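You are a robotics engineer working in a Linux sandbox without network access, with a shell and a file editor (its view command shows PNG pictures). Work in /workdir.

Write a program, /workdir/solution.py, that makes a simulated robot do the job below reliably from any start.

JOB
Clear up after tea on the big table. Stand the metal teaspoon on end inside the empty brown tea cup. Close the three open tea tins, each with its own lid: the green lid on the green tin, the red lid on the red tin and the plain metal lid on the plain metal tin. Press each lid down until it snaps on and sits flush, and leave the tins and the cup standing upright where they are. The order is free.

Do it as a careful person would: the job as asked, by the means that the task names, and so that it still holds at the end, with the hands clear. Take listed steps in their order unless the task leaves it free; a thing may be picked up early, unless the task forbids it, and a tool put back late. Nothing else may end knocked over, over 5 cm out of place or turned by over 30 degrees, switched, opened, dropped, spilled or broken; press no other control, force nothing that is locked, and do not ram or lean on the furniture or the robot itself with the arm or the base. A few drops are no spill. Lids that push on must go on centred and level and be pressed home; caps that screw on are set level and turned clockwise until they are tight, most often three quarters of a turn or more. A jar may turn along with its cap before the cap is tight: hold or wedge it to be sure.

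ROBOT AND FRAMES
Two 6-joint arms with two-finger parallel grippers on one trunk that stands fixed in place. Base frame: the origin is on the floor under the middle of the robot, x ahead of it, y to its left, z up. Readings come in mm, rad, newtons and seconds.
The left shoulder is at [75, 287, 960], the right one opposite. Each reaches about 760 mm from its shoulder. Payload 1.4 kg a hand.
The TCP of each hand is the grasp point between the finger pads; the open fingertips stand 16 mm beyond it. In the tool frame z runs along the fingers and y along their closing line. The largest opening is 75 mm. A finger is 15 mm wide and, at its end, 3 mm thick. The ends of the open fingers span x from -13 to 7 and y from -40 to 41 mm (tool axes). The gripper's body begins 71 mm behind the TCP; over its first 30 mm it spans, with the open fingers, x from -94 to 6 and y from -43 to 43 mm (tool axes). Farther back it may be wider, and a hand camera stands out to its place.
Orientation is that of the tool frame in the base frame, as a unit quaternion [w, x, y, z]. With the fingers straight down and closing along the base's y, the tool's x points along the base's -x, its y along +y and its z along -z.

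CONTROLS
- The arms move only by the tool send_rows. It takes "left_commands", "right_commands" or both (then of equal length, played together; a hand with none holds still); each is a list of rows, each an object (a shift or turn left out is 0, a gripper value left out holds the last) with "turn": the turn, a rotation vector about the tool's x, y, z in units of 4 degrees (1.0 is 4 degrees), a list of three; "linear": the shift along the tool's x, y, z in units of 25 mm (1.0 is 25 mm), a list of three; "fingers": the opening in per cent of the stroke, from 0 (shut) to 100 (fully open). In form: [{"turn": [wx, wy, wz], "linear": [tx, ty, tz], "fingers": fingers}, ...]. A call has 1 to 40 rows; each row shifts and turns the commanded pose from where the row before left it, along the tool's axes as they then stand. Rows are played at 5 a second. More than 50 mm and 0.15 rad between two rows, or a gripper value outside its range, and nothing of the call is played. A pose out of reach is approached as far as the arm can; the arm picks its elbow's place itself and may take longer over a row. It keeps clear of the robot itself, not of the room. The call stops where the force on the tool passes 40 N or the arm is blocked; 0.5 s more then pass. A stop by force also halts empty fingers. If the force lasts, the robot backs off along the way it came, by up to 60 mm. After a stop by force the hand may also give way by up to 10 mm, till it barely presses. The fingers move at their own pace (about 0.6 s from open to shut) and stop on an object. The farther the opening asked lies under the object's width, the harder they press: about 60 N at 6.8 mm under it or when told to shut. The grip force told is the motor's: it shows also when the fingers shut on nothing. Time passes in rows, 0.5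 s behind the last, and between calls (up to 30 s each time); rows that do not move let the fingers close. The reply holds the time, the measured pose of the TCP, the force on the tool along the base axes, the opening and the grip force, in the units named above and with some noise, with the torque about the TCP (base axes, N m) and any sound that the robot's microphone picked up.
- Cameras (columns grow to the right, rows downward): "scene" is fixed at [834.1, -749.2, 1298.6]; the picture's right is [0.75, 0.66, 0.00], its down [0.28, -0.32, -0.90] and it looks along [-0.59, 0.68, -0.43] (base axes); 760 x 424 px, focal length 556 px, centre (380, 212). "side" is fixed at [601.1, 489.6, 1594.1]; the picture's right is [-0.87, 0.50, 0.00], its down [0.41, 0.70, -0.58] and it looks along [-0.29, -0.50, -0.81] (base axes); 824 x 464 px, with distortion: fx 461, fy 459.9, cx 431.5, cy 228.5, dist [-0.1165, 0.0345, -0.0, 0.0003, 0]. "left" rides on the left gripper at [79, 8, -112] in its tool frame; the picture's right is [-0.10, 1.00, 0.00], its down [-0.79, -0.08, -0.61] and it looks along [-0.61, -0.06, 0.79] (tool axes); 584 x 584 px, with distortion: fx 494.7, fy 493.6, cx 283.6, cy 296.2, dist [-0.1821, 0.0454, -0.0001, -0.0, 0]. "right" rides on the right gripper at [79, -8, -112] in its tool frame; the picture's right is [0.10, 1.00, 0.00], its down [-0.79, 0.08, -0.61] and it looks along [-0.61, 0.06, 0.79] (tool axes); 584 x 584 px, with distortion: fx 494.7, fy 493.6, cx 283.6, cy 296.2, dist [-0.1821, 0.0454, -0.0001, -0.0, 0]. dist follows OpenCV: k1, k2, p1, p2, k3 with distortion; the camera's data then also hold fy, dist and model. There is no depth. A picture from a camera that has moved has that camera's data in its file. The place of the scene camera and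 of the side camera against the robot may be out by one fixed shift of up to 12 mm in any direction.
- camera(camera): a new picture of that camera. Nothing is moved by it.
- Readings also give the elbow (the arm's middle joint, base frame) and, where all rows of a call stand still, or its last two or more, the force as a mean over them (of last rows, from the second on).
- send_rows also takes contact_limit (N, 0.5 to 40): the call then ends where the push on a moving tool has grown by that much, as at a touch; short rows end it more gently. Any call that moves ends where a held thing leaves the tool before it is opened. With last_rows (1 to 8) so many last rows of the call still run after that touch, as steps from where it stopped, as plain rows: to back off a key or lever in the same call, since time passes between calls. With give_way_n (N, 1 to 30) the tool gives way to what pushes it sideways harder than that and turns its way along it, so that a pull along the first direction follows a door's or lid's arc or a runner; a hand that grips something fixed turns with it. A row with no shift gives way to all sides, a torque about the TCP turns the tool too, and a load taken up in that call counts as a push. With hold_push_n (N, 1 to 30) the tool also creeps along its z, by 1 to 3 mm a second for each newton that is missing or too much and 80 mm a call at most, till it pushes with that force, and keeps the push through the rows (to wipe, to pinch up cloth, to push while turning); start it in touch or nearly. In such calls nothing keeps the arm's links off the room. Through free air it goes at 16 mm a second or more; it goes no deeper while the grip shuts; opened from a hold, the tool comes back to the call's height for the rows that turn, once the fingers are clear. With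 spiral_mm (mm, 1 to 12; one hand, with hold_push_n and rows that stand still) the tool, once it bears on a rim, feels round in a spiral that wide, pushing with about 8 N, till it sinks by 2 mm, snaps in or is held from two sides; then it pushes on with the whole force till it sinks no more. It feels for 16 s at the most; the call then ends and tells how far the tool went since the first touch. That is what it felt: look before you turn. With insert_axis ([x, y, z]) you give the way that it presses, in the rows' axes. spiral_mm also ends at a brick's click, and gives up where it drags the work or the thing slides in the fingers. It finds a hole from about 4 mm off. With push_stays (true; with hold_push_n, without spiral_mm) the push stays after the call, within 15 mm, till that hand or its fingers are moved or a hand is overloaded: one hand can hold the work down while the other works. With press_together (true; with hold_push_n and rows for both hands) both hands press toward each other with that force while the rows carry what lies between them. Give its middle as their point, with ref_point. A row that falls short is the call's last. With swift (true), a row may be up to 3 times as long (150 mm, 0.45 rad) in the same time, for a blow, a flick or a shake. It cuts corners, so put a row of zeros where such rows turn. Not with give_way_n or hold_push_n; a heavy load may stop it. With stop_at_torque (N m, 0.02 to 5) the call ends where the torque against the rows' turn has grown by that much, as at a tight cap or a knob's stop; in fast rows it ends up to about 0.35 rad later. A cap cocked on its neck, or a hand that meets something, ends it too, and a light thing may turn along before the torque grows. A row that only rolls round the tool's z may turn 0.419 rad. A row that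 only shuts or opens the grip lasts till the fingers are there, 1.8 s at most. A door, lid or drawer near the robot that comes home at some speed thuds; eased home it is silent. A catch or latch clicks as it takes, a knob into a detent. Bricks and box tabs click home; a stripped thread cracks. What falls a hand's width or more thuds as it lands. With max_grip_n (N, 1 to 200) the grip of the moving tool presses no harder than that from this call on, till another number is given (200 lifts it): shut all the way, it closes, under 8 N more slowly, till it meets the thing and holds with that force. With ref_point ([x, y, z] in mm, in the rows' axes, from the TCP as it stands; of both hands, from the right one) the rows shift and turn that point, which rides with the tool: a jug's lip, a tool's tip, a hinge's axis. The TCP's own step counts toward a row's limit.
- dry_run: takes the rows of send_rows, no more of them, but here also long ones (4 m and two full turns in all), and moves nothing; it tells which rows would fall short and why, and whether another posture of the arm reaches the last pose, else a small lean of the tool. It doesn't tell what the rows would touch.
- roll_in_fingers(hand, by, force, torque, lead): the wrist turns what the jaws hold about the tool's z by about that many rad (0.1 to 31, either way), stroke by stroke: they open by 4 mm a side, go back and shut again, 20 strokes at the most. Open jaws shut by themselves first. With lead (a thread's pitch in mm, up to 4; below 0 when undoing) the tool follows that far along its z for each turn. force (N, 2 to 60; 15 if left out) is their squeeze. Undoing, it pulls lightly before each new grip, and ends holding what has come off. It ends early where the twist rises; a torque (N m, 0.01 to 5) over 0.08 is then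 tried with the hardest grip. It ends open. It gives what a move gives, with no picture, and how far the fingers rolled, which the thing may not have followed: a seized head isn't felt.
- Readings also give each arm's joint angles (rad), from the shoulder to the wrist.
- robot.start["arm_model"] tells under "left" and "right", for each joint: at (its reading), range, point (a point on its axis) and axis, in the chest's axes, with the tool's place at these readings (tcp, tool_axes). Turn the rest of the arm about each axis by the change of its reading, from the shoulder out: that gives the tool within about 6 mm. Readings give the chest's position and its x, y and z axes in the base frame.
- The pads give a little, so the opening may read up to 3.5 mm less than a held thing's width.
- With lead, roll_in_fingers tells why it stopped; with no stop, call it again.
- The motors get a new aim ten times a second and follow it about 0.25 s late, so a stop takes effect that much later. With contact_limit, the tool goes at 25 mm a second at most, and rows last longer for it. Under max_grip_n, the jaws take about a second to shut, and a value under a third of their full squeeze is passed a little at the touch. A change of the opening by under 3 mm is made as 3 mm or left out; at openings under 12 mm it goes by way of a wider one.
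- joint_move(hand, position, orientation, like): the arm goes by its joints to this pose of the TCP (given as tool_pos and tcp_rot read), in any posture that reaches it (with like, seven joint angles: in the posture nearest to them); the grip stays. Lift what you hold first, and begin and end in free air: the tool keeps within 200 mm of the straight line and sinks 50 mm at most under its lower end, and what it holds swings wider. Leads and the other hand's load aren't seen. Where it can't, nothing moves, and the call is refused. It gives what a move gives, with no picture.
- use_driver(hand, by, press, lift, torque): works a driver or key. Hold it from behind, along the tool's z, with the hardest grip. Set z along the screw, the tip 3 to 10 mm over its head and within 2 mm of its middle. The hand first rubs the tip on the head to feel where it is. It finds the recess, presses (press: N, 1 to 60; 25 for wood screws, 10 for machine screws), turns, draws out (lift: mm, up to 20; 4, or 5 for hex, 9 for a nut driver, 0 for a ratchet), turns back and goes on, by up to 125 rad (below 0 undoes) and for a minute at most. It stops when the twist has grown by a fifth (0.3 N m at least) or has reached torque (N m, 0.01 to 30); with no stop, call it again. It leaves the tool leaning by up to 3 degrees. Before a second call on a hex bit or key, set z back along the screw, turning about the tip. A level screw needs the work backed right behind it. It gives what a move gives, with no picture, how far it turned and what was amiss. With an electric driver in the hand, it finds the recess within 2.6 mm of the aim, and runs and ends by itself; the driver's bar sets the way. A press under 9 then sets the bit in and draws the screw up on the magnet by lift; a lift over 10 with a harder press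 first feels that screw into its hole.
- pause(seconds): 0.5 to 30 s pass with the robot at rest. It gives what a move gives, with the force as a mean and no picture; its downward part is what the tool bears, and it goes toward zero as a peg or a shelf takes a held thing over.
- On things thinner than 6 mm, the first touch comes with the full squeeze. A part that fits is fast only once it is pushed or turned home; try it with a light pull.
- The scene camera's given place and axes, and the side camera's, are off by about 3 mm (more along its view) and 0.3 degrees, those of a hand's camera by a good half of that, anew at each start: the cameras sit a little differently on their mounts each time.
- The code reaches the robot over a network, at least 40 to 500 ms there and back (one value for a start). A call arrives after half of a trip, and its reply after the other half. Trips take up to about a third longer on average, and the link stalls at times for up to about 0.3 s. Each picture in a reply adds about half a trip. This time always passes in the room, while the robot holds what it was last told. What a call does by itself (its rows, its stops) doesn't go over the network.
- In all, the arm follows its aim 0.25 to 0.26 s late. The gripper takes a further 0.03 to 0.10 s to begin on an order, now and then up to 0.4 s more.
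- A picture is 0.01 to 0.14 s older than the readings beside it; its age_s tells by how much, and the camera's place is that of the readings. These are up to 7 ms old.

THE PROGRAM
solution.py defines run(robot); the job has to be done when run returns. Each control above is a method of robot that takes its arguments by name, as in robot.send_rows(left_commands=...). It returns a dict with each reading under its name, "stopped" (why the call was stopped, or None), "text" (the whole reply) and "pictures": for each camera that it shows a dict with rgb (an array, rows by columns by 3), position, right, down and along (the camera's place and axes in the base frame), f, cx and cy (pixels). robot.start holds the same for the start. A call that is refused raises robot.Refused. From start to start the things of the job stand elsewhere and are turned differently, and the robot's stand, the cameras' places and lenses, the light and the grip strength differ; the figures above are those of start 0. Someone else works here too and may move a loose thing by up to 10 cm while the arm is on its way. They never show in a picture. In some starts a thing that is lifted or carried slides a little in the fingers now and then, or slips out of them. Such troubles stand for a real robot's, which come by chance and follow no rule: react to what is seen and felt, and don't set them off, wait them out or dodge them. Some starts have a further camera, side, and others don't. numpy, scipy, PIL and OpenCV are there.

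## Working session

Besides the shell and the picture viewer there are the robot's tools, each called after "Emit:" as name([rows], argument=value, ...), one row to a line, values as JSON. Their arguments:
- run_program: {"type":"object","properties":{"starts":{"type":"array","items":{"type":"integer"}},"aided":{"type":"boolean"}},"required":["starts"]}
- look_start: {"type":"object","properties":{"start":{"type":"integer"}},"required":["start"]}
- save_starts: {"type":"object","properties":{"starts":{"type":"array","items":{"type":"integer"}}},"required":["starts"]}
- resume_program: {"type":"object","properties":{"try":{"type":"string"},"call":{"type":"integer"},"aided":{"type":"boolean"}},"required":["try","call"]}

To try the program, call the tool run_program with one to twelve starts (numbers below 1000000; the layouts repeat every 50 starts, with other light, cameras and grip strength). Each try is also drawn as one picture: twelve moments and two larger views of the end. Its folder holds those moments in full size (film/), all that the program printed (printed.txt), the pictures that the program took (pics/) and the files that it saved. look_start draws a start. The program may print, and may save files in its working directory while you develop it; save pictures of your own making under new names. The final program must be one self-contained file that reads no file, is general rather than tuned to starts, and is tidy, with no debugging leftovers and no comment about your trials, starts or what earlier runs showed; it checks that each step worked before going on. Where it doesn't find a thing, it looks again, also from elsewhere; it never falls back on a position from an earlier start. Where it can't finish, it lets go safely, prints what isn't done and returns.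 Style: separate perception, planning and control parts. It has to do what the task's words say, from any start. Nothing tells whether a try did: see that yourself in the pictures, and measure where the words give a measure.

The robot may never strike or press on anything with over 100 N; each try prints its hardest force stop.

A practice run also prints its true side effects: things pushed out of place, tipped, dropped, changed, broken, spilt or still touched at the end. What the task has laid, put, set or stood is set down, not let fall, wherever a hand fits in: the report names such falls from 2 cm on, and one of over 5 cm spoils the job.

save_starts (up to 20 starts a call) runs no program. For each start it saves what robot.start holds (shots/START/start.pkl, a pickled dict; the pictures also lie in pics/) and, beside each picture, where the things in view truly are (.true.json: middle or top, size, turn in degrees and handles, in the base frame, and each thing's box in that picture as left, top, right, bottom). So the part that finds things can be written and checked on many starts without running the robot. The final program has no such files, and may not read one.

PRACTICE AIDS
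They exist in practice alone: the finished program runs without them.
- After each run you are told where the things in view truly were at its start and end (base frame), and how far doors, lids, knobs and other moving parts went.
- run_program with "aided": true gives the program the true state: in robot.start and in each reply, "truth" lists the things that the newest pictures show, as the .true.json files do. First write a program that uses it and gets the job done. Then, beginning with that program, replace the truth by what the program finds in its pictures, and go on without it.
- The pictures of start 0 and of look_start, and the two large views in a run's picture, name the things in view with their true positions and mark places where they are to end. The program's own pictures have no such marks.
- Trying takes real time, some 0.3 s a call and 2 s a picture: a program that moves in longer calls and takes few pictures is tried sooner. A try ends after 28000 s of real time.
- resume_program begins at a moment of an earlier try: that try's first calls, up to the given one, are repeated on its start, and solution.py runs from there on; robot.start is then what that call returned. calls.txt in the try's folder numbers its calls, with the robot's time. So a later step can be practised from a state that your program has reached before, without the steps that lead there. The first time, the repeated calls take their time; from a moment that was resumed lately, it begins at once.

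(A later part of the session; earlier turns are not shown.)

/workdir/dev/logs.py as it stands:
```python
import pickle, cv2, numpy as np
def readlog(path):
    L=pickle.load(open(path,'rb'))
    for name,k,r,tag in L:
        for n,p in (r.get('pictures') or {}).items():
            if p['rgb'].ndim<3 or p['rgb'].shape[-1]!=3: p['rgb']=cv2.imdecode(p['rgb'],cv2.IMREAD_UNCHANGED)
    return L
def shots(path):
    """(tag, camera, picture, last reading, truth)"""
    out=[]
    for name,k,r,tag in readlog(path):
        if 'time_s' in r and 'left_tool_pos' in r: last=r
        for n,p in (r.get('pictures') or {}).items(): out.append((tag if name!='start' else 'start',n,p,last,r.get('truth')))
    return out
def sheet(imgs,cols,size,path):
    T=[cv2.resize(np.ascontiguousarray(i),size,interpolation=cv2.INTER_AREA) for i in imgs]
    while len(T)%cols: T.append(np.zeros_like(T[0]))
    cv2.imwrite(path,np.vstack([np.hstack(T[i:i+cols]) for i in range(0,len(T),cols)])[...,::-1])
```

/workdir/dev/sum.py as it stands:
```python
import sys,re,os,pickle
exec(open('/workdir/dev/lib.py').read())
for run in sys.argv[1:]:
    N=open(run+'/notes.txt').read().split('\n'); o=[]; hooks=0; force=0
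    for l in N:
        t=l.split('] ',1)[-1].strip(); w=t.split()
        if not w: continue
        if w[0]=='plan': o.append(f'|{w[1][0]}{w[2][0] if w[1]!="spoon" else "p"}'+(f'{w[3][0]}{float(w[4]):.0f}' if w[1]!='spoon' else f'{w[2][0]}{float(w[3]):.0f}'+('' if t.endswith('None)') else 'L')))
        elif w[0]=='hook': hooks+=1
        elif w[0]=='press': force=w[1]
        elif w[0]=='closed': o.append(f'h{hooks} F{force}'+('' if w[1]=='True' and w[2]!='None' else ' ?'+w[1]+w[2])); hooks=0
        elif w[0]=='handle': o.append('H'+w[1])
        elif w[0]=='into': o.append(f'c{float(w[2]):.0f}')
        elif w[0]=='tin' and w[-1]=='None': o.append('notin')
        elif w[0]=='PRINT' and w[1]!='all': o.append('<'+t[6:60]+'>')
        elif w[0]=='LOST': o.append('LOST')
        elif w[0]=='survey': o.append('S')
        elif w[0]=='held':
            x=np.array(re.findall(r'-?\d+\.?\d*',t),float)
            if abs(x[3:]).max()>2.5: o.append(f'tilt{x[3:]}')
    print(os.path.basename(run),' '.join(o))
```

Emit:
run_program(starts=[79,71,72,62,63,58,64,50,52,53,54,56], aided=true)

```text
start 79: the program ran to its end; ended at 381 s after 189 calls; force stops 0; side effects: none; picture: runs/023_start79/film.png
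truly, at the start (base frame, mm): tea caddy middle [536.0, -314.0, 794.0], turned -9.0 degrees; tea caddy middle [531.0, 75.0, 794.0], turned -64.0 degrees; tea tin middle [503.0, -128.0, 805.0], turned -52.0 degrees; teaspoon middle [439.0, -18.0, 747.0], turned -164.0 degrees; brown tea cup middle [457.0, 223.0, 779.0], turned -138.0 degrees; tea caddy lid middle [400.0, 90.0, 754.0], turned 90.0 degrees; tea tin lid middle [390.0, -170.0, 754.0], turned 90.0 degrees; tea caddy lid middle [400.0, -290.0, 754.0], turned 90.0 degrees
truly, at the end (base frame, mm): tea caddy middle [534.0, -314.0, 794.0], turned -18.0 degrees; tea caddy middle [526.0, 76.0, 794.0], turned -64.0 degrees; tea tin middle [501.0, -130.0, 805.0], turned -52.0 degrees; teaspoon middle [460.0, 204.0, 805.0], turned 84.0 degrees; brown tea cup middle [457.0, 223.0, 779.0], turned -138.0 degrees; tea caddy lid middle [534.0, -314.0, 839.0], turned 87.0 degrees; tea tin lid middle [501.0, -130.0, 861.0], turned 90.0 degrees; takoyaki griddle switch middle [611.0, -390.0, 770.0], turned to -0.0 degrees (shut 0.0, open 20.0)
truly, parts that move: takoyaki griddle switch turns from 0 (shut) to 20 (open) degrees: -0 at the start, -0 to -0 on the way, -0 at the end; coffee mill crank turns from 0 (shut) to 360 (open) degrees: -0 at the start, -0 to -0 on the way, -0 at the end; coffee mill drawer slides from 0 (shut) to 70 (open) mm: -0 at the start, -0 to -0 on the way, -0 at the end; pickle press screw turns from 0 (shut) to 2160 (open) degrees: 0 at the start, 0 to 0 on the way, 0 at the end; pickle press spindle slides from 0 (shut) to 121 (open) mm: 0 at the start, 0 to 0 on the way, 0 at the end; pickle press plate slides from 0 (shut) to 25 (open) mm: -0 at the start, -0 to -0 on the way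, -0 at the end; portable gas stove cartridge lever slides from 0 (shut) to 30 (open) mm: 0 at the start, 0 to 0 on the way, 0 at the end; toaster browning dial turns from 0 (shut) to 250 (open) degrees: 100 at the start, 100 to 100 on the way, 100 at the end
spoon: the spoon is not where it was
all done

start 71: the program ran to its end; ended at 1205 s after 555 calls; force stops 0; side effects: teaspoon on the floor; picture: runs/023_start71/film.png
truly, at the start (base frame, mm): tea caddy middle [518.0, -296.0, 794.0], turned -28.0 degrees; tea caddy middle [498.0, 92.0, 794.0], turned -108.0 degrees; tea tin middle [535.0, -48.0, 805.0], turned 35.0 degrees; teaspoon middle [374.0, -2.0, 747.0], turned -126.0 degrees; brown tea cup middle [471.0, 264.0, 779.0], turned 68.0 degrees; tea caddy lid middle [400.0, 140.0, 754.0], turned 90.0 degrees; tea tin lid middle [390.0, -120.0, 754.0], turned 90.0 degrees; tea caddy lid middle [400.0, -240.0, 754.0], turned 90.0 degrees
truly, at the end (base frame, mm): tea caddy middle [517.0, -294.0, 794.0], turned -33.0 degrees; tea caddy middle [493.0, 94.0, 794.0], turned -111.0 degrees; tea tin middle [534.0, -49.0, 805.0], turned 35.0 degrees; teaspoon middle [476.0, -67.0, 7.0], turned 63.0 degrees; brown tea cup middle [471.0, 264.0, 779.0], turned 68.0 degrees; tea caddy lid middle [517.0, -294.0, 839.0], turned 90.0 degrees; takoyaki griddle switch middle [611.0, -340.0, 770.0], turned to -0.0 degrees (shut 0.0, open 20.0); tea caddy lid middle [493.0, 94.0, 839.0], turned 107.0 degrees; pickle press screw middle [680.0, 571.0, 980.0], turned to 0.0 degrees (shut 0.0, open 2160.0); pickle press spindle middle [680.0, 580.0, 947.0], slid to 0.0 (shut 0.0, open 121.0)
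truly, parts that move: coffee mill crank turns from 0 (shut) to 360 (open) degrees: -0 at the start, -0 to -0 on the way, -0 at the end; coffee mill drawer slides from 0 (shut) to 70 (open) mm: -0 at the start, -0 to -0 on the way, -0 at the end; pickle press screw turns from 0 (shut) to 2160 (open) degrees: 0 at the start, 0 to 0 on the way, 0 at the end; pickle press plate slides from 0 (shut) to 25 (open) mm: -0 at the start, -0 to -0 on the way, -0 at the end; takoyaki griddle switch turns from 0 (shut) to 20 (open) degrees: -0 at the start, -0 to -0 on the way, -0 at the end; portable gas stove cartridge lever slides from 0 (shut) to 30 (open) mm: 0 at the start, 0 to 0 on the way, 0 at the end; pickle press spindle slides from 0 (shut) to 121 (open) mm: 0 at the start, 0 to 0 on the way, 0 at the end
spoon: stopped in row 8 (left hand): the held thing left the tool; the commanded pose is now the measured one
spoon: not found: spoon
spoon: not found: spoon
spoon: not found: spoon
spoon: not found: spoon
spoon: not found: spoon
spoon: not found: spoon
spoon: not found: spoon
not done: spoon

start 72: the program ran to its end; ended at 342 s after 168 calls; force stops 0; side effects: none; picture: runs/023_start72/film.png
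truly, at the start (base frame, mm): tea caddy middle [497.0, -267.0, 794.0], turned -65.0 degrees; tea caddy middle [443.0, 114.0, 794.0], turned 172.0 degrees; tea tin middle [456.0, -33.0, 805.0], turned 123.0 degrees; teaspoon middle [333.0, 18.0, 747.0], turned 119.0 degrees; brown tea cup middle [477.0, 270.0, 779.0], turned 45.0 degrees; tea caddy lid middle [350.0, 140.0, 754.0], turned 90.0 degrees; tea tin lid middle [340.0, -120.0, 754.0], turned 90.0 degrees; tea caddy lid middle [350.0, -240.0, 754.0], turned 90.0 degrees; coffee mill crank middle [640.0, 253.0, 907.0], turned to -0.0 degrees (shut 0.0, open 360.0); sesame mortar middle [630.0, 90.0, 772.0], turned 90.0 degrees; pestle middle [630.0, 196.0, 753.0], turned 91.0 degrees; takoyaki griddle switch middle [561.0, -340.0, 770.0], turned to -0.0 degrees (shut 0.0, open 20.0); green tea cup middle [600.0, -60.0, 779.0], turned 90.0 degrees; portable gas stove cartridge lever middle [556.0, -683.0, 785.0], slid to 0.0 (shut 0.0, open 30.0); coffee mill middle [640.0, 310.0, 808.0], turned -90.0 degrees; coffee mill drawer middle [630.0, 310.0, 765.0], slid to -0.0 (shut 0.0, open 70.0)
truly, at the end (base frame, mm): tea caddy middle [493.0, -264.0, 794.0], turned -72.0 degrees; tea caddy middle [438.0, 115.0, 794.0], turned 176.0 degrees; tea tin middle [456.0, -34.0, 805.0], turned 123.0 degrees; teaspoon middle [476.0, 245.0, 810.0], turned 87.0 degrees; brown tea cup middle [477.0, 270.0, 779.0], turned 45.0 degrees; tea caddy lid middle [493.0, -264.0, 839.0], turned 64.0 degrees; pickle press screw middle [630.0, 571.0, 980.0], turned to 0.0 degrees (shut 0.0, open 2160.0); pickle press spindle middle [630.0, 580.0, 947.0], slid to 0.0 (shut 0.0, open 121.0); takoyaki griddle switch middle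 [561.0, -340.0, 770.0], turned to -0.0 degrees (shut 0.0, open 20.0); tea caddy lid middle [438.0, 115.0, 839.0], turned 101.0 degrees; pickle press plate middle [630.0, 580.0, 875.0], slid to -0.0 (shut 0.0, open 25.0); kitchen timer middle [400.0, 835.0, 915.0], turned -180.0 degrees; kitchen timer start key middle [366.0, 859.0, 930.0], slid to -0.0 (shut 0.0, open 3.0); portable gas stove gas pointer middle [568.0, -636.0, 765.0], turned to -0.0 degrees (shut 0.0, open 60.0); portable gas stove cartridge lever middle [556.0, -683.0, 785.0], slid to 0.0 (shut 0.0, open 30.0); coffee mill crank middle [640.0, 253.0, 907.0], turned to -0.0 degrees (shut 0.0, open 360.0)
truly, parts that move: coffee mill crank turns from 0 (shut) to 360 (open) degrees: -0 at the start, -0 to -0 on the way, -0 at the end; takoyaki griddle switch turns from 0 (shut) to 20 (open) degrees: -0 at the start, -0 to -0 on the way, -0 at the end; portable gas stove cartridge lever slides from 0 (shut) to 30 (open) mm: 0 at the start, 0 to 0 on the way, 0 at the end; coffee mill drawer slides from 0 (shut) to 70 (open) mm: -0 at the start, -0 to -0 on the way, -0 at the end; pickle press screw turns from 0 (shut) to 2160 (open) degrees: 0 at the start, 0 to 0 on the way, 0 at the end; pickle press spindle slides from 0 (shut) to 121 (open) mm: 0 at the start, 0 to 0 on the way, 0 at the end; pickle press plate slides from 0 (shut) to 25 (open) mm: -0 at the start, -0 to -0 on the way, -0 at the end; kitchen timer start key slides from 0 (shut) to 3 (open) mm: -0 at the start, -0 to -0 on the way, -0 at the end
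all done

start 62: the program ran to its end; ended at 326 s after 181 calls; force stops 0; side effects: none; picture: runs/023_start62/film.png
truly, at the start (base frame, mm): tea caddy middle [579.0, -144.0, 794.0], turned -143.0 degrees; tea caddy middle [571.0, 159.0, 794.0], turned -34.0 degrees; tea tin middle [535.0, -22.0, 805.0], turned 165.0 degrees; teaspoon middle [430.0, 108.0, 747.0], turned -166.0 degrees; brown tea cup middle [447.0, 285.0, 779.0], turned -96.0 degrees; tea caddy lid middle [450.0, 190.0, 754.0], turned 90.0 degrees; tea tin lid middle [440.0, -70.0, 754.0], turned 90.0 degrees; tea caddy lid middle [450.0, -190.0, 754.0], turned 90.0 degrees
truly, at the end (base frame, mm): tea caddy middle [572.0, -144.0, 794.0], turned -136.0 degrees; tea caddy middle [572.0, 161.0, 794.0], turned -39.0 degrees; tea tin middle [534.0, -22.0, 805.0], turned 165.0 degrees; teaspoon middle [452.0, 306.0, 806.0], turned -103.0 degrees; brown tea cup middle [447.0, 285.0, 779.0], turned -96.0 degrees; tea caddy lid middle [572.0, 161.0, 839.0], turned 44.0 degrees
truly, parts that move: coffee mill crank turns from 0 (shut) to 360 (open) degrees: -0 at the start, -0 to -0 on the way, -0 at the end; coffee mill drawer slides from 0 (shut) to 70 (open) mm: -0 at the start, -0 to -0 on the way, -0 at the end; pickle press screw turns from 0 (shut) to 2160 (open) degrees: 0 at the start, 0 to 0 on the way, 0 at the end; takoyaki griddle switch turns from 0 (shut) to 20 (open) degrees: -0 at the start, -0 to -0 on the way, -0 at the end; portable gas stove cartridge lever slides from 0 (shut) to 30 (open) mm: 0 at the start, 0 to 0 on the way, 0 at the end; pickle press plate slides from 0 (shut) to 25 (open) mm: -0 at the start, -0 to -0 on the way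, -0 at the end
all done

start 63: the program ran to its end; ended at 274 s after 156 calls; force stops 0; side effects: none; picture: runs/023_start63/film.png
truly, at the start (base frame, mm): tea caddy middle [558.0, -209.0, 794.0], turned -165.0 degrees; tea caddy middle [533.0, 86.0, 794.0], turned 125.0 degrees; tea tin middle [539.0, -72.0, 805.0], turned 98.0 degrees; teaspoon middle [377.0, 14.0, 747.0], turned -5.0 degrees; brown tea cup middle [487.0, 245.0, 779.0], turned -20.0 degrees; tea caddy lid middle [400.0, 140.0, 754.0], turned 90.0 degrees; tea tin lid middle [390.0, -120.0, 754.0], turned 90.0 degrees; tea caddy lid middle [400.0, -240.0, 754.0], turned 90.0 degrees
truly, at the end (base frame, mm): tea caddy middle [555.0, -208.0, 794.0], turned -168.0 degrees; tea caddy middle [525.0, 89.0, 794.0], turned 119.0 degrees; tea tin middle [537.0, -72.0, 805.0], turned 98.0 degrees; teaspoon middle [487.0, 227.0, 804.0], turned 86.0 degrees; brown tea cup middle [487.0, 245.0, 779.0], turned -20.0 degrees; tea caddy lid middle [555.0, -208.0, 839.0], turned 90.0 degrees; pickle press screw middle [680.0, 571.0, 980.0], turned to 0.0 degrees (shut 0.0, open 2160.0); takoyaki griddle switch middle [611.0, -340.0, 770.0], turned to -0.0 degrees (shut 0.0, open 20.0); kitchen timer middle [450.0, 835.0, 915.0], turned -180.0 degrees; pickle press spindle middle [680.0, 580.0, 947.0], slid to 0.0 (shut 0.0, open 121.0); kitchen timer start key middle [416.0, 859.0, 930.0], slid to -0.0 (shut 0.0, open 3.0); pickle press plate middle [680.0, 580.0, 875.0], slid to -0.0 (shut 0.0, open 25.0)
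truly, parts that move: coffee mill crank turns from 0 (shut) to 360 (open) degrees: -0 at the start, -0 to -0 on the way, -0 at the end; coffee mill drawer slides from 0 (shut) to 70 (open) mm: -0 at the start, -0 to -0 on the way, -0 at the end; pickle press screw turns from 0 (shut) to 2160 (open) degrees: 0 at the start, 0 to 0 on the way, 0 at the end; pickle press spindle slides from 0 (shut) to 121 (open) mm: 0 at the start, 0 to 0 on the way, 0 at the end; pickle press plate slides from 0 (shut) to 25 (open) mm: -0 at the start, -0 to -0 on the way, -0 at the end; kitchen timer start key slides from 0 (shut) to 3 (open) mm: -0 at the start, -0 to -0 on the way, -0 at the end; takoyaki griddle switch turns from 0 (shut) to 20 (open) degrees: -0 at the start, -0 to -0 on the way, -0 at the end
all done

start 58: the program ran to its end; ended at 321 s after 179 calls; force stops 0; side effects: none; picture: runs/023_start58/film.png
truly, at the start (base frame, mm): tea caddy middle [502.0, -144.0, 794.0], turned -141.0 degrees; tea caddy middle [520.0, 200.0, 794.0], turned 115.0 degrees; tea tin middle [542.0, 17.0, 805.0], turned -85.0 degrees; teaspoon middle [376.0, 53.0, 747.0], turned 84.0 degrees; brown tea cup middle [475.0, 334.0, 779.0], turned -81.0 degrees; tea caddy lid middle [400.0, 190.0, 754.0], turned 90.0 degrees; tea tin lid middle [390.0, -70.0, 754.0], turned 90.0 degrees; tea caddy lid middle [400.0, -190.0, 754.0], turned 90.0 degrees; takoyaki griddle switch middle [611.0, -290.0, 770.0], turned to -0.0 degrees (shut 0.0, open 20.0); coffee mill crank middle [690.0, 303.0, 907.0], turned to -0.0 degrees (shut 0.0, open 360.0); portable gas stove cartridge lever middle [606.0, -633.0, 785.0], slid to 0.0 (shut 0.0, open 30.0); green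 tea cup middle [650.0, -10.0, 779.0], turned 90.0 degrees
truly, at the end (base frame, mm): tea caddy middle [495.0, -145.0, 794.0], turned -134.0 degrees; tea caddy middle [517.0, 201.0, 794.0], turned 117.0 degrees; tea tin middle [542.0, 17.0, 805.0], turned -85.0 degrees; teaspoon middle [481.0, 312.0, 808.0], turned 98.0 degrees; brown tea cup middle [475.0, 334.0, 779.0], turned -81.0 degrees; tea caddy lid middle [517.0, 201.0, 839.0], turned 95.0 degrees; tea caddy lid middle [495.0, -145.0, 839.0], turned 90.0 degrees; portable gas stove cartridge lever middle [606.0, -633.0, 785.0], slid to 0.0 (shut 0.0, open 30.0); takoyaki griddle switch middle [611.0, -290.0, 770.0], turned to -0.0 degrees (shut 0.0, open 20.0)
truly, parts that move: takoyaki griddle switch turns from 0 (shut) to 20 (open) degrees: -0 at the start, -0 to -0 on the way, -0 at the end; coffee mill crank turns from 0 (shut) to 360 (open) degrees: -0 at the start, -0 to -0 on the way, -0 at the end; portable gas stove cartridge lever slides from 0 (shut) to 30 (open) mm: 0 at the start, 0 to 0 on the way, 0 at the end; coffee mill drawer slides from 0 (shut) to 70 (open) mm: -0 at the start, -0 to -0 on the way, -0 at the end; pickle press screw turns from 0 (shut) to 2160 (open) degrees: 0 at the start, 0 to 0 on the way, 0 at the end; pickle press spindle slides from 0 (shut) to 121 (open) mm: 0 at the start, 0 to 0 on the way, 0 at the end; portable gas stove gas pointer turns from 0 (shut) to 60 (open) degrees: -0 at the start, -0 to -0 on the way, -0 at the end; pickle press plate slides from 0 (shut) to 25 (open) mm: -0 at the start, -0 to -0 on the way, -0 at the end
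all done

start 64: the program ran to its end; ended at 344 s after 172 calls; force stops 0; side effects: none; picture: runs/023_start64/film.png
truly, at the start (base frame, mm): tea caddy middle [511.0, -169.0, 794.0], turned -6.0 degrees; tea caddy middle [520.0, 168.0, 794.0], turned 52.0 degrees; tea tin middle [505.0, -63.0, 805.0], turned -171.0 degrees; teaspoon middle [378.0, 72.0, 747.0], turned 14.0 degrees; brown tea cup middle [563.0, 375.0, 779.0], turned 122.0 degrees; tea caddy lid middle [400.0, 190.0, 754.0], turned 90.0 degrees; tea tin lid middle [390.0, -70.0, 754.0], turned 90.0 degrees; tea caddy lid middle [400.0, -190.0, 754.0], turned 90.0 degrees; portable gas stove cartridge lever middle [606.0, -633.0, 785.0], slid to 0.0 (shut 0.0, open 30.0); takoyaki griddle switch middle [611.0, -290.0, 770.0], turned to -0.0 degrees (shut 0.0, open 20.0)
truly, at the end (base frame, mm): tea caddy middle [508.0, -174.0, 794.0], turned 2.0 degrees; tea caddy middle [512.0, 169.0, 794.0], turned 47.0 degrees; tea tin middle [504.0, -63.0, 805.0], turned -171.0 degrees; teaspoon middle [574.0, 361.0, 804.0], turned 135.0 degrees; brown tea cup middle [563.0, 375.0, 779.0], turned 122.0 degrees; tea caddy lid middle [512.0, 169.0, 839.0], turned 90.0 degrees; tea caddy lid middle [508.0, -174.0, 839.0], turned 86.0 degrees; portable gas stove cartridge lever middle [606.0, -633.0, 785.0], slid to 0.0 (shut 0.0, open 30.0); takoyaki griddle switch middle [611.0, -290.0, 770.0], turned to -0.0 degrees (shut 0.0, open 20.0)
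truly, parts that move: portable gas stove cartridge lever slides from 0 (shut) to 30 (open) mm: 0 at the start, 0 to 0 on the way, 0 at the end; takoyaki griddle switch turns from 0 (shut) to 20 (open) degrees: -0 at the start, -0 to -0 on the way, -0 at the end; coffee mill crank turns from 0 (shut) to 360 (open) degrees: -0 at the start, -0 to -0 on the way, -0 at the end; coffee mill drawer slides from 0 (shut) to 70 (open) mm: -0 at the start, -0 to -0 on the way, -0 at the end; pickle press screw turns from 0 (shut) to 2160 (open) degrees: 0 at the start, 0 to 0 on the way, 0 at the end; pickle press spindle slides from 0 (shut) to 121 (open) mm: 0 at the start, 0 to 0 on the way, 0 at the end; portable gas stove gas pointer turns from 0 (shut) to 60 (open) degrees: -0 at the start, -0 to -0 on the way, -0 at the end; toaster browning dial turns from 0 (shut) to 250 (open) degrees: 100 at the start, 100 to 100 on the way, 100 at the end
spoon: the spoon is not where it was
all done

start 50: the program ran to its end; ended at 821 s after 365 calls; force stops 0; side effects: none; picture: runs/023_start50/film.png
truly, at the start (base frame, mm): tea caddy middle [542.0, -261.0, 794.0], turned -133.0 degrees; tea caddy middle [521.0, 68.0, 794.0], turned 67.0 degrees; tea tin middle [540.0, -119.0, 805.0], turned -172.0 degrees; teaspoon middle [438.0, -45.0, 747.0], turned 91.0 degrees; brown tea cup middle [484.0, 301.0, 779.0], turned -99.0 degrees; tea caddy lid middle [400.0, 90.0, 754.0], turned 90.0 degrees; tea tin lid middle [390.0, -170.0, 754.0], turned 90.0 degrees; tea caddy lid middle [400.0, -290.0, 754.0], turned 90.0 degrees
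truly, at the end (base frame, mm): tea caddy middle [539.0, -261.0, 794.0], turned -133.0 degrees; tea caddy middle [515.0, 68.0, 794.0], turned 64.0 degrees; tea tin middle [540.0, -119.0, 805.0], turned -172.0 degrees; teaspoon middle [492.0, 320.0, 809.0], turned -104.0 degrees; brown tea cup middle [484.0, 301.0, 779.0], turned -99.0 degrees; tea caddy lid middle [539.0, -261.0, 839.0], turned 92.0 degrees; takoyaki griddle switch middle [611.0, -390.0, 770.0], turned to -0.0 degrees (shut 0.0, open 20.0)
truly, parts that move: takoyaki griddle switch turns from 0 (shut) to 20 (open) degrees: -0 at the start, -0 to -0 on the way, -0 at the end; coffee mill crank turns from 0 (shut) to 360 (open) degrees: -0 at the start, -0 to -0 on the way, -0 at the end; coffee mill drawer slides from 0 (shut) to 70 (open) mm: -0 at the start, -0 to -0 on the way, -0 at the end; pickle press spindle slides from 0 (shut) to 121 (open) mm: 0 at the start, 0 to 0 on the way, 0 at the end; pickle press plate slides from 0 (shut) to 25 (open) mm: -0 at the start, -0 to -0 on the way, -0 at the end; pickle press screw turns from 0 (shut) to 2160 (open) degrees: 0 at the start, 0 to 0 on the way, 0 at the end
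spoon: stopped in row 6 (left hand): the held thing left the tool; the commanded pose is now the measured one
spoon: the spoon is not where it was
spoon: the spoon is not where it was
spoon: the spoon is not where it was
spoon: the spoon is not where it was
spoon: the spoon is not where it was
spoon: the spoon is not where it was
all done

start 52: the program ran to its end; ended at 298 s after 148 calls; force stops 0; side effects: none; picture: runs/023_start52/film.png
truly, at the start (base frame, mm): tea caddy middle [450.0, -358.0, 794.0], turned -83.0 degrees; tea caddy middle [498.0, -1.0, 794.0], turned -4.0 degrees; tea tin middle [492.0, -110.0, 805.0], turned 43.0 degrees; teaspoon middle [357.0, -44.0, 747.0], turned -63.0 degrees; brown tea cup middle [369.0, 215.0, 779.0], turned 172.0 degrees; tea caddy lid middle [350.0, 90.0, 754.0], turned 90.0 degrees; tea tin lid middle [340.0, -170.0, 754.0], turned 90.0 degrees; tea caddy lid middle [350.0, -290.0, 754.0], turned 90.0 degrees; coffee mill crank middle [640.0, 202.0, 907.0], turned to -0.0 degrees (shut 0.0, open 360.0); takoyaki griddle switch middle [561.0, -390.0, 770.0], turned to -0.0 degrees (shut 0.0, open 20.0); green tea cup middle [600.0, -110.0, 779.0], turned 90.0 degrees; sesame mortar middle [630.0, 40.0, 772.0], turned 90.0 degrees
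truly, at the end (base frame, mm): tea caddy middle [449.0, -358.0, 794.0], turned -81.0 degrees; tea caddy middle [490.0, 2.0, 794.0], turned -18.0 degrees; tea tin middle [491.0, -110.0, 805.0], turned 44.0 degrees; teaspoon middle [380.0, 241.0, 813.0], turned -103.0 degrees; brown tea cup middle [369.0, 215.0, 779.0], turned 172.0 degrees; tea caddy lid middle [449.0, -358.0, 839.0], turned 122.0 degrees; takoyaki griddle switch middle [561.0, -390.0, 770.0], turned to -0.0 degrees (shut 0.0, open 20.0); pickle press middle [630.0, 530.0, 848.0], turned -90.0 degrees; tea tin lid middle [491.0, -110.0, 861.0], turned 89.0 degrees
truly, parts that move: coffee mill crank turns from 0 (shut) to 360 (open) degrees: -0 at the start, -0 to -0 on the way, -0 at the end; takoyaki griddle switch turns from 0 (shut) to 20 (open) degrees: -0 at the start, -0 to -0 on the way, -0 at the end; coffee mill drawer slides from 0 (shut) to 70 (open) mm: -0 at the start, -0 to -0 on the way, -0 at the end; pickle press screw turns from 0 (shut) to 2160 (open) degrees: 0 at the start, 0 to 0 on the way, 0 at the end; pickle press plate slides from 0 (shut) to 25 (open) mm: -0 at the start, -0 to -0 on the way, -0 at the end; pickle press spindle slides from 0 (shut) to 121 (open) mm: 0 at the start, 0 to 0 on the way, 0 at the end; portable gas stove cartridge lever slides from 0 (shut) to 30 (open) mm: 0 at the start, 0 to 0 on the way, 0 at the end
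all done

start 53: the program ran to its end; ended at 324 s after 174 calls; force stops 0; side effects: none; picture: runs/023_start53/film.png
truly, at the start (base frame, mm): tea caddy middle [521.0, -322.0, 794.0], turned -70.0 degrees; tea caddy middle [511.0, 82.0, 794.0], turned -81.0 degrees; tea tin middle [497.0, -134.0, 805.0], turned -75.0 degrees; teaspoon middle [429.0, -31.0, 747.0], turned 178.0 degrees; brown tea cup middle [397.0, 216.0, 779.0], turned -139.0 degrees; tea caddy lid middle [400.0, 90.0, 754.0], turned 90.0 degrees; tea caddy lid middle [400.0, -290.0, 754.0], turned 90.0 degrees; tea tin lid middle [390.0, -170.0, 754.0], turned 90.0 degrees
truly, at the end (base frame, mm): tea caddy middle [519.0, -320.0, 794.0], turned -76.0 degrees; tea caddy middle [507.0, 82.0, 794.0], turned -78.0 degrees; tea tin middle [494.0, -135.0, 805.0], turned -75.0 degrees; teaspoon middle [405.0, 240.0, 810.0], turned -101.0 degrees; brown tea cup middle [397.0, 216.0, 779.0], turned -139.0 degrees; tea caddy lid middle [519.0, -320.0, 839.0], turned 85.0 degrees; kitchen timer middle [450.0, 785.0, 915.0], turned -180.0 degrees; kitchen timer start key middle [416.0, 809.0, 930.0], slid to -0.0 (shut 0.0, open 3.0); kitchen timer seconds key middle [450.0, 809.0, 930.0], slid to -0.0 (shut 0.0, open 3.0); tea tin lid middle [494.0, -135.0, 861.0], turned 90.0 degrees; takoyaki griddle switch middle [611.0, -390.0, 770.0], turned to -0.0 degrees (shut 0.0, open 20.0); pickle press screw middle [680.0, 521.0, 980.0], turned to 0.0 degrees (shut 0.0, open 2160.0); kitchen timer minute key middle [484.0, 809.0, 930.0], slid to -0.0 (shut 0.0, open 3.0); pickle press spindle middle [680.0, 530.0, 947.0], slid to 0.0 (shut 0.0, open 121.0); pickle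 press plate middle [680.0, 530.0, 875.0], slid to -0.0 (shut 0.0, open 25.0)
truly, parts that move: takoyaki griddle switch turns from 0 (shut) to 20 (open) degrees: -0 at the start, -0 to -0 on the way, -0 at the end; coffee mill crank turns from 0 (shut) to 360 (open) degrees: -0 at the start, -0 to -0 on the way, -0 at the end; coffee mill drawer slides from 0 (shut) to 70 (open) mm: -0 at the start, -0 to -0 on the way, -0 at the end; pickle press screw turns from 0 (shut) to 2160 (open) degrees: 0 at the start, 0 to 0 on the way, 0 at the end; pickle press spindle slides from 0 (shut) to 121 (open) mm: 0 at the start, 0 to 0 on the way, 0 at the end; pickle press plate slides from 0 (shut) to 25 (open) mm: -0 at the start, -0 to -0 on the way, -0 at the end; kitchen timer start key slides from 0 (shut) to 3 (open) mm: -0 at the start, -0 to -0 on the way, -0 at the end; kitchen timer seconds key slides from 0 (shut) to 3 (open) mm: -0 at the start, -0 to -0 on the way, -0 at the end
all done

start 54: the program ran to its end; ended at 247 s after 148 calls; force stops 0; side effects: none; picture: runs/023_start54/film.png
truly, at the start (base frame, mm): tea caddy middle [534.0, -262.0, 794.0], turned -162.0 degrees; tea caddy middle [518.0, 164.0, 794.0], turned -4.0 degrees; tea tin middle [537.0, -131.0, 805.0], turned -157.0 degrees; teaspoon middle [486.0, -49.0, 747.0], turned -6.0 degrees; brown tea cup middle [526.0, 316.0, 779.0], turned -161.0 degrees; tea caddy lid middle [400.0, 140.0, 754.0], turned 90.0 degrees; tea tin lid middle [390.0, -120.0, 754.0], turned 90.0 degrees; tea caddy lid middle [400.0, -240.0, 754.0], turned 90.0 degrees; coffee mill crank middle [690.0, 253.0, 907.0], turned to -0.0 degrees (shut 0.0, open 360.0); sesame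 mortar middle [680.0, 90.0, 772.0], turned 90.0 degrees
truly, at the end (base frame, mm): tea caddy middle [531.0, -260.0, 794.0], turned -168.0 degrees; tea caddy middle [509.0, 167.0, 794.0], turned -14.0 degrees; tea tin middle [537.0, -132.0, 805.0], turned -158.0 degrees; teaspoon middle [529.0, 292.0, 809.0], turned 104.0 degrees; brown tea cup middle [526.0, 316.0, 779.0], turned -161.0 degrees; tea caddy lid middle [531.0, -260.0, 839.0], turned 84.0 degrees; tea caddy lid middle [509.0, 167.0, 839.0], turned 87.0 degrees; takoyaki griddle switch middle [611.0, -340.0, 770.0], turned to -0.0 degrees (shut 0.0, open 20.0); tea tin lid middle [537.0, -132.0, 861.0], turned 81.0 degrees
truly, parts that move: coffee mill crank turns from 0 (shut) to 360 (open) degrees: -0 at the start, -0 to -0 on the way, -0 at the end; coffee mill drawer slides from 0 (shut) to 70 (open) mm: -0 at the start, -0 to -0 on the way, -0 at the end; pickle press screw turns from 0 (shut) to 2160 (open) degrees: 0 at the start, 0 to 0 on the way, 0 at the end; pickle press plate slides from 0 (shut) to 25 (open) mm: -0 at the start, -0 to -0 on the way, -0 at the end; takoyaki griddle switch turns from 0 (shut) to 20 (open) degrees: -0 at the start, -0 to -0 on the way, -0 at the end; portable gas stove cartridge lever slides from 0 (shut) to 30 (open) mm: 0 at the start, 0 to 0 on the way, 0 at the end; pickle press spindle slides from 0 (shut) to 121 (open) mm: 0 at the start, 0 to 0 on the way, 0 at the end
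all done

start 56: the program ran to its end; ended at 314 s after 162 calls; force stops 0; side effects: none; picture: runs/023_start56/film.png
truly, at the start (base frame, mm): tea caddy middle [542.0, -231.0, 794.0], turned 75.0 degrees; tea caddy middle [523.0, 117.0, 794.0], turned 62.0 degrees; tea tin middle [546.0, -30.0, 805.0], turned -82.0 degrees; teaspoon middle [353.0, 4.0, 747.0], turned -74.0 degrees; brown tea cup middle [463.0, 242.0, 779.0], turned -130.0 degrees; tea caddy lid middle [400.0, 140.0, 754.0], turned 90.0 degrees; tea tin lid middle [390.0, -120.0, 754.0], turned 90.0 degrees; tea caddy lid middle [400.0, -240.0, 754.0], turned 90.0 degrees; takoyaki griddle switch middle [611.0, -340.0, 770.0], turned to -0.0 degrees (shut 0.0, open 20.0)
truly, at the end (base frame, mm): tea caddy middle [539.0, -230.0, 794.0], turned 72.0 degrees; tea caddy middle [516.0, 120.0, 794.0], turned 56.0 degrees; tea tin middle [544.0, -32.0, 805.0], turned -82.0 degrees; teaspoon middle [461.0, 217.0, 810.0], turned 90.0 degrees; brown tea cup middle [463.0, 242.0, 779.0], turned -130.0 degrees; tea caddy lid middle [539.0, -230.0, 839.0], turned 88.0 degrees; takoyaki griddle switch middle [611.0, -340.0, 770.0], turned to -0.0 degrees (shut 0.0, open 20.0); kitchen timer middle [450.0, 835.0, 915.0], turned -180.0 degrees; kitchen timer start key middle [416.0, 859.0, 930.0], slid to -0.0 (shut 0.0, open 3.0); tea caddy lid middle [516.0, 120.0, 839.0], turned 98.0 degrees
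truly, parts that move: takoyaki griddle switch turns from 0 (shut) to 20 (open) degrees: -0 at the start, -0 to -0 on the way, -0 at the end; coffee mill crank turns from 0 (shut) to 360 (open) degrees: -0 at the start, -0 to -0 on the way, -0 at the end; coffee mill drawer slides from 0 (shut) to 70 (open) mm: -0 at the start, -0 to -0 on the way, -0 at the end; pickle press screw turns from 0 (shut) to 2160 (open) degrees: 0 at the start, 0 to 0 on the way, 0 at the end; pickle press plate slides from 0 (shut) to 25 (open) mm: -0 at the start, -0 to -0 on the way, -0 at the end; kitchen timer start key slides from 0 (shut) to 3 (open) mm: -0 at the start, -0 to -0 on the way, -0 at the end; pickle press spindle slides from 0 (shut) to 121 (open) mm: 0 at the start, 0 to 0 on the way, 0 at the end
all done
```

```bash
cd /workdir && python dev/sum.py runs/023* | cut -c1-330; grep -n -B12 -A6 "!! stopped" runs/023_start71/notes.txt | cut -c1-230; cat dev/tr.py
```

```text
023_start50 S |glr18 h6 F16 |mlr17 h9 F19 |rll15 h7 F16 |spr12L |spl15 c15 LOST <spoon: stopped in row 6 (left hand): the held thing le> S |spl15 c15 <spoon: the spoon is not where it was> |spl15 c15 <spoon: the spoon is not where it was> |spl14 c14 <spoon: the spoon is not where it was> |spl14 c14 <spoon: the spoon is not where
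023_start52 S |mlr16 h6 F10 |glr16 h5 F19 |rll12 h6 F16 |spl16 c16 H0.72
023_start53 S |glr18 h7 F10 |mlr18 h6 F13 |rll14 h7 F19 |spr13L |spl16 c16 H0.76
023_start54 S |glr18 h6 F22 |mlr17 h6 F16 |rll16 h5 F16 |spl10 c15 H0.71
023_start56 S |glr18 h6 F16 |rll16 h5 F22 |mlr16 h6 F19 |spl16 c16 H0.82
023_start58 S |rll17 h6 F19 |glr17 h7 F13 |mlr15 h6 F19 |spl11L |spl15 c15 H0.67
023_start62 S |mlr15 h9 F16 |glr16 h5 F16 |rll7 h6 F16 |spr11L |spl14 c14 H0.86
023_start63 S |glr17 h5 F10 |mlr17 h6 F16 |rll15 h6 F22 |spl16 c16 H0.45 H0.80
023_start64 S |rll17 h6 F16 |mlr16 h6 F10 |glr15 h6 F22 |spl14 c14 <spoon: the spoon is not where it was> |spl14 c14 H0.46 H0.73
023_start71 S |glr18 h6 F22 |mlr17 h6 F22 |rll16 h6 F13 |spl12L |spl15 c16 LOST <spoon: stopped in row 8 (left hand): the held thing le> S S S <spoon: not found: spoon> S S S <spoon: not found: spoon> S S S <spoon: not found: spoon> S S S <spoon: not found: spoon> S S S <spoon: not found: spoon> S S S <spoon: not found: spoon> S
023_start72 S |glr18 h6 F13 |mlr18 h6 F10 |rll15 h6 F16 |spr9L |spl16 c16 H0.81
023_start79 S |glr18 h7 F16 |mlr18 h6 F19 |rll15 h7 F19 |spr12L <spoon: the spoon is not where it was> |spr9L |spl14 c14 H0.88
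83-[137] lay low [ 0.  0. 25.]
84-[138]   settle [ 0.5 -1.   0. ] [-0.  -0.2 -0.1] 0
85-[140]   settle [-0.4  0.1  2.3] [0.3 0.2 0.2] 1
86-[144] spot spoon [378.1   3.1 739.9] 0 0
87-[144] plan spoon left 15.48 (SpoonGrip(facing=1, pitch=0.4188790204786391, along=-28.0, roll=0.0), None)
88-[146] spot cup [472.8 273.9 818. ] 0 0
89-[147] into cup 15.50 90.00 20.00
90-[150]   spoon close [-3.  -0.4  1. ] 0.68 1.00
91-[151]   settle [ 0.4  1.1 -0.8] [ 0.1 -0.2  0.1] 1
92-[154]   settle [-1.2  0.9  5.2] [ 0.2  0.3 -0.1] 1
93-[156] spoon grip 6.50
94-[157] swing [ -5.8 -88.1  58.1]
95:[159] !! stopped in row 8 (left hand): the held thing left the tool; the commanded pose is now the measured one thud, thud
96-[160] !! None thud
97-[160] LOST spoon
98-[163] PRINT spoon: stopped in row 8 (left hand): the held thing left the tool; the commanded pose is now the measured one
99-[182] survey {'cup': array([472., 276.]), 'red tin': array([497., 100.]), 'metal tin': array([537., -42.]), 'green tin': array([ 518., -290.])} None
100-[202] survey {'cup': array([471., 273.]), 'red tin': array([497., 100.]), 'metal tin': array([536., -42.]), 'green tin': array([ 519., -289.])} None
101-[218] survey {'cup': array([473., 275.]), 'red tin': array([497., 100.]), 'metal tin': array([536., -42.]), 'green tin': array([ 519., -290.])} None
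exec(open('/workdir/dev/lib.py').read())
run,side,a,b=sys.argv[1],sys.argv[2],int(sys.argv[3]),int(sys.argv[4]); what=sys.argv[5] if len(sys.argv)>5 else 'spoon'
L=pickle.load(open(f'/workdir/runs/{run}/log.pkl','rb'))
for i in range(a,min(b+1,len(L))):
    n,k,r,_=L[i]; t=true_things(r.get('truth') or []).get(what)
    print(i,n[:4],len(k.get(side+'_commands',[])),r.get('time_s'),r.get(side+'_tool_pos'),r.get(side+'_grip_width'),r.get(side+'_grip_force'),t and (t['centre'],t.get('tilt'),t.get('yaw'),t['foot_top_z']),r.get('heard') or '')
```

```bash
cd /workdir && grep -n -B10 -A45 "!! stopped" runs/023_start50/notes.txt | cut -c1-200
```

```text
87-[147]   settle [-0.4  0.   0.7] [-0.2  0.2  0.1] 1
88-[158] spot spoon [436.7 -43.5 740.1] 0 80
89-[158] plan spoon left 15.03 (SpoonGrip(facing=1, pitch=0.2792526803190927, along=-42.0, roll=0.0), None)
90-[160] spot cup [486.  309.8 818. ] 0 0
91-[161] into cup 15.03 105.00 20.00
92-[164]   spoon close [1.1 1.1 0.3] 0.71 1.00
93-[166]   settle [-0.1  0.9 -0.2] [0.3 0.1 0. ] 2
94-[169]   settle [-1.1  0.8  4.4] [ 0.1  0.3 -0.1] 1
95-[171] spoon grip 7.40
96-[172] swing [ 34.3 -25.4  67.2]
97:[174] !! stopped in row 6 (left hand): the held thing left the tool; the commanded pose is now the measured one None
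98-[175] LOST spoon
99-[178] PRINT spoon: stopped in row 6 (left hand): the held thing left the tool; the commanded pose is now the measured one
100-[197] survey {'cup': array([485., 311.]), 'metal tin': array([ 541., -113.]), 'red tin': array([519.,  71.]), 'green tin': array([ 541., -256.])} [348.8 -99.4 740.1]
101-[208] spot spoon [ 343.2 -106.2  739.9] 0 -80
102-[208] plan spoon left 14.97 (SpoonGrip(facing=1, pitch=0.4188790204786391, along=-28.0, roll=0.0), None)
103-[210] spot cup [486.2 309.  818. ] 0 0
104-[211] into cup 14.97 255.00 20.00
105-[214]   spoon close [-4.4 -2.6 -0. ] 0.23 1.00
106-[218] PRINT spoon: the spoon is not where it was
107-[228] spot spoon [ 343.7 -105.7  739.9] 0 -80
108-[228] plan spoon left 14.97 (SpoonGrip(facing=1, pitch=0.4188790204786391, along=-28.0, roll=0.0), None)
109-[230] spot cup [486.3 309.3 818. ] 0 0
110-[231] into cup 14.96 255.00 20.00
111-[234]   spoon close [-1.7 -5.9  0.2] 0.24 0.90
112-[238] PRINT spoon: the spoon is not where it was
113-[248] spot spoon [ 342.7 -105.8  739.8] 0 -80
114-[248] plan spoon left 14.10 (SpoonGrip(facing=1, pitch=0.13962634015954636, along=-42.0, roll=0.0), None)
115-[250] spot cup [486.2 308.8 818. ] 0 0
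116-[251] into cup 14.10 255.00 26.00
117-[254]   spoon close [-5.9 -9.5  0.2] 0.23 1.00
118-[258] PRINT spoon: the spoon is not where it was
119-[268] spot spoon [ 342.8 -105.5  739.9] 0 -80
120-[268] plan spoon left 14.00 (SpoonGrip(facing=1, pitch=0.13962634015954636, along=-42.0, roll=0.0), None)
121-[270] spot cup [486.1 308.9 818. ] 0 0
122-[271] into cup 14.10 255.00 26.00
123-[274]   spoon close [-4.8 -5.1  0.1] 0.24 1.00
124-[278] PRINT spoon: the spoon is not where it was
125-[288] spot spoon [ 342.5 -106.3  739.9] 0 -80
126-[288] plan spoon left 14.00 (SpoonGrip(facing=1, pitch=0.4188790204786391, along=-28.0, roll=0.0), None)
127-[290] spot cup [485.9 309.1 818. ] 0 0
128-[291] into cup 14.97 255.00 20.00
129-[294]   spoon close [-1.3 -6.2 -0.1] 0.24 0.91
130-[298] PRINT spoon: the spoon is not where it was
131-[308] PRINT spoon: the spoon is not where it was
132-[327] survey {'cup': array([486., 309.]), 'metal tin': array([ 541., -114.]), 'red tin': array([519.,  71.]), 'green tin': array([ 540., -257.])} [ 348. -100.  740.]
133-[336] spot spoon [355.  -93.2 740.1] 0 80
134-[336] plan spoon left 13.21 (SpoonGrip(facing=1, pitch=0.2792526803190927, along=-28.0, roll=0.0), None)
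135-[338] spot cup [486.3 309.4 818. ] 0 0
136-[339] into cup 13.21 255.00 26.00
137-[342]   spoon close [ 0.5 -0.3  0.3] 0.41 0.96
138-[345]   settle [ 0.3 -0.6  0.1] [-0.3 -0.  -0.1] 2
139-[348]   settle [-0.3  0.1  5.2] [ 0.1  0.  -0.1] 1
140-[350] spoon grip 7.40
141-[351] swing [ 40.2 -31.2  86.6]
142-[353]   settle [-1.8 -0.4  0.2] [-0.1  0.2 -0.1] 0
```

```bash
cd /workdir && python dev/tr.py 023_start71 left 150 163 | cut -c1-200; python dev/tr.py 023_start50 left 168 216 | grep -v "None $" | cut -c1-200 | head -24; cat dev/sh.py; python dev/sh.py /tmp/a.png 4 400 023_start50:198:214 023_start71:150:158
```

```text
150 came 0 None None None None ([376.0, -4.0, 747.0], 0, -91.0, [740.0, 754.0]) 
151 send 2 304.9 [377.4, 30.0, 786.2] 27.9 0.0 ([376.0, -4.0, 747.0], 0, -91.0, [740.0, 754.0]) 
152 send 9 307.5 [376.0, 29.7, 757.4] 27.9 0.3 ([376.0, -4.0, 747.0], 0, -91.0, [740.0, 754.0]) 
153 send 2 308.7 [376.0, 29.9, 757.0] 27.9 0.4 ([376.0, -4.0, 747.0], 0, -91.0, [740.0, 754.0]) 
154 send 2 310.0 [375.9, 29.7, 757.1] 27.9 0.1 ([376.0, -4.0, 747.0], 0, -91.0, [740.0, 754.0]) 
155 send 2 311.4 [375.1, 29.4, 756.9] 6.5 50.2 ([376.0, -4.0, 747.0], 0, -90.0, [740.0, 754.0]) 
156 send 6 313.4 [373.5, 31.1, 779.4] 6.5 50.3 ([374.0, -2.0, 768.0], 1, -91.0, [761.0, 776.0]) 
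157 came 0 None None None None ([374.0, -2.0, 768.0], 1, -91.0, [761.0, 776.0]) 
158 send 33 321.5 [366.6, -56.4, 835.4] 6.5 49.6 ([380.0, -37.0, 807.0], 35, 58.0, [761.0, 852.0]) 
159 send 23 323.9 [354.5, -36.5, 964.3] 0.0 38.6 ([434.0, -54.0, 106.0], 90, -174.0, [38.0, 175.0]) thud, thud
160 send 3 325.4 [354.4, -36.6, 964.2] 0.0 38.4 ([476.0, -67.0, 7.0], 13, 63.0, [-3.0, 18.0]) thud
161 send 2 326.8 [354.5, -36.5, 964.2] 25.2 0.0 ([476.0, -67.0, 7.0], 13, 63.0, [-3.0, 18.0]) 
162 send 6 328.9 [358.7, -39.5, 987.5] 25.2 0.0 ([476.0, -67.0, 7.0], 13, 63.0, [-3.0, 18.0]) 
163 join 0 329.9 [359.4, -38.7, 987.3] 25.2 0.1 ([476.0, -67.0, 7.0], 13, 63.0, [-3.0, 18.0]) 
168 send 2 334.6 [393.9, -41.2, 756.7] 28.0 0.1 ([437.0, -47.0, 747.0], 0, 0.0, [740.0, 754.0]) 
169 send 2 335.8 [394.0, -41.0, 756.5] 28.2 0.0 ([437.0, -47.0, 747.0], 0, 0.0, [740.0, 754.0]) 
170 send 2 337.2 [394.3, -41.4, 756.6] 7.4 59.9 ([437.0, -47.0, 747.0], 1, 0.0, [740.0, 754.0]) 
171 send 6 339.2 [392.9, -39.5, 777.7] 7.4 60.5 ([436.0, -45.0, 767.0], 0, 0.0, [760.0, 774.0]) 
172 came 0 None None None None ([436.0, -45.0, 767.0], 0, 0.0, [760.0, 774.0]) 
173 send 18 344.1 [427.5, -66.3, 843.6] 7.4 59.9 ([439.0, -43.0, 809.0], 34, 60.0, [763.0, 854.0]) 
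174 send 23 346.4 [386.3, -26.7, 962.9] 0.0 45.3 ([349.0, -104.0, 748.0], 176, -118.0, [736.0, 760.0]) 
175 send 3 347.9 [386.3, -26.7, 963.0] 0.0 45.7 ([349.0, -104.0, 748.0], 176, -118.0, [736.0, 760.0]) 
176 send 2 349.3 [386.3, -26.8, 963.0] 25.0 0.1 ([349.0, -104.0, 748.0], 176, -118.0, [736.0, 760.0]) 
177 send 6 351.3 [398.4, -34.5, 990.3] 25.0 0.1 ([349.0, -104.0, 748.0], 176, -118.0, [736.0, 760.0]) 
178 join 0 352.2 [397.6, -34.6, 989.9] 25.0 0.1 ([349.0, -104.0, 748.0], 176, -118.0, [736.0, 760.0]) 
179 send 2 353.9 [397.8, -34.4, 990.0] 74.7 0.0 ([349.0, -104.0, 748.0], 176, -118.0, [736.0, 760.0]) 
180 send 24 359.4 [275.1, 276.3, 984.4] 74.7 0.1 ([349.0, -104.0, 748.0], 176, -118.0, [736.0, 760.0]) 
181 came 0 None None None None ([349.0, -104.0, 748.0], 176, -118.0, [736.0, 760.0]) 
182 send 13 363.4 [463.0, 276.6, 987.4] 74.7 0.0 ([349.0, -104.0, 748.0], 176, -118.0, [736.0, 760.0]) 
183 came 0 None None None None ([349.0, -104.0, 748.0], 176, -118.0, [736.0, 760.0]) 
184 send 9 366.4 [427.9, 82.0, 1000.4] 74.7 0.0 ([349.0, -104.0, 748.0], 176, -118.0, [736.0, 760.0]) 
185 came 0 None None None None ([349.0, -104.0, 748.0], 176, -118.0, [736.0, 760.0]) 
186 send 9 369.5 [276.1, 84.2, 984.2] 74.7 0.0 ([349.0, -104.0, 748.0], 176, -118.0, [736.0, 760.0]) 
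187 came 0 None None None None ([349.0, -104.0, 748.0], 176, -118.0, [736.0, 760.0]) 
188 send 17 374.2 [258.5, 437.7, 996.2] 74.7 0.0 ([349.0, -104.0, 748.0], 176, -118.0, [736.0, 760.0]) 
189 send 0 375.8 [258.6, 437.8, 996.2] 74.7 0.0 ([349.0, -104.0, 748.0], 176, -118.0, [736.0, 760.0]) 
190 send 0 378.6 [258.6, 437.9, 996.3] 74.7 0.1 ([349.0, -104.0, 748.0], 176, -118.0, [736.0, 760.0]) 
191 came 0 None None None None ([349.0, -104.0, 748.0], 176, -118.0, [736.0, 760.0]) 
import sys
sys.path.insert(0,'/workdir/dev')
from logs import *
# usage: sh.py out cols size run:first:last ...
out,cols,size=sys.argv[1],int(sys.argv[2]),int(sys.argv[3]); I=[]
for a in sys.argv[4:]:
    run,f,l=a.split(':'); L=readlog(f'/workdir/runs/{run}/log.pkl')
    for i,(name,k,r,tag) in enumerate(L):
        if int(f)<=i<=int(l) and name=='camera':
            for n,p in r['pictures'].items():
                im=np.ascontiguousarray(p['rgb']); cv2.putText(im,f'{run[-8:]} {i} {n}',(5,30),0,1,(255,255,0),2); I.append(im)
sheet(I,cols,(size,size),out); print(len(I))
10
```

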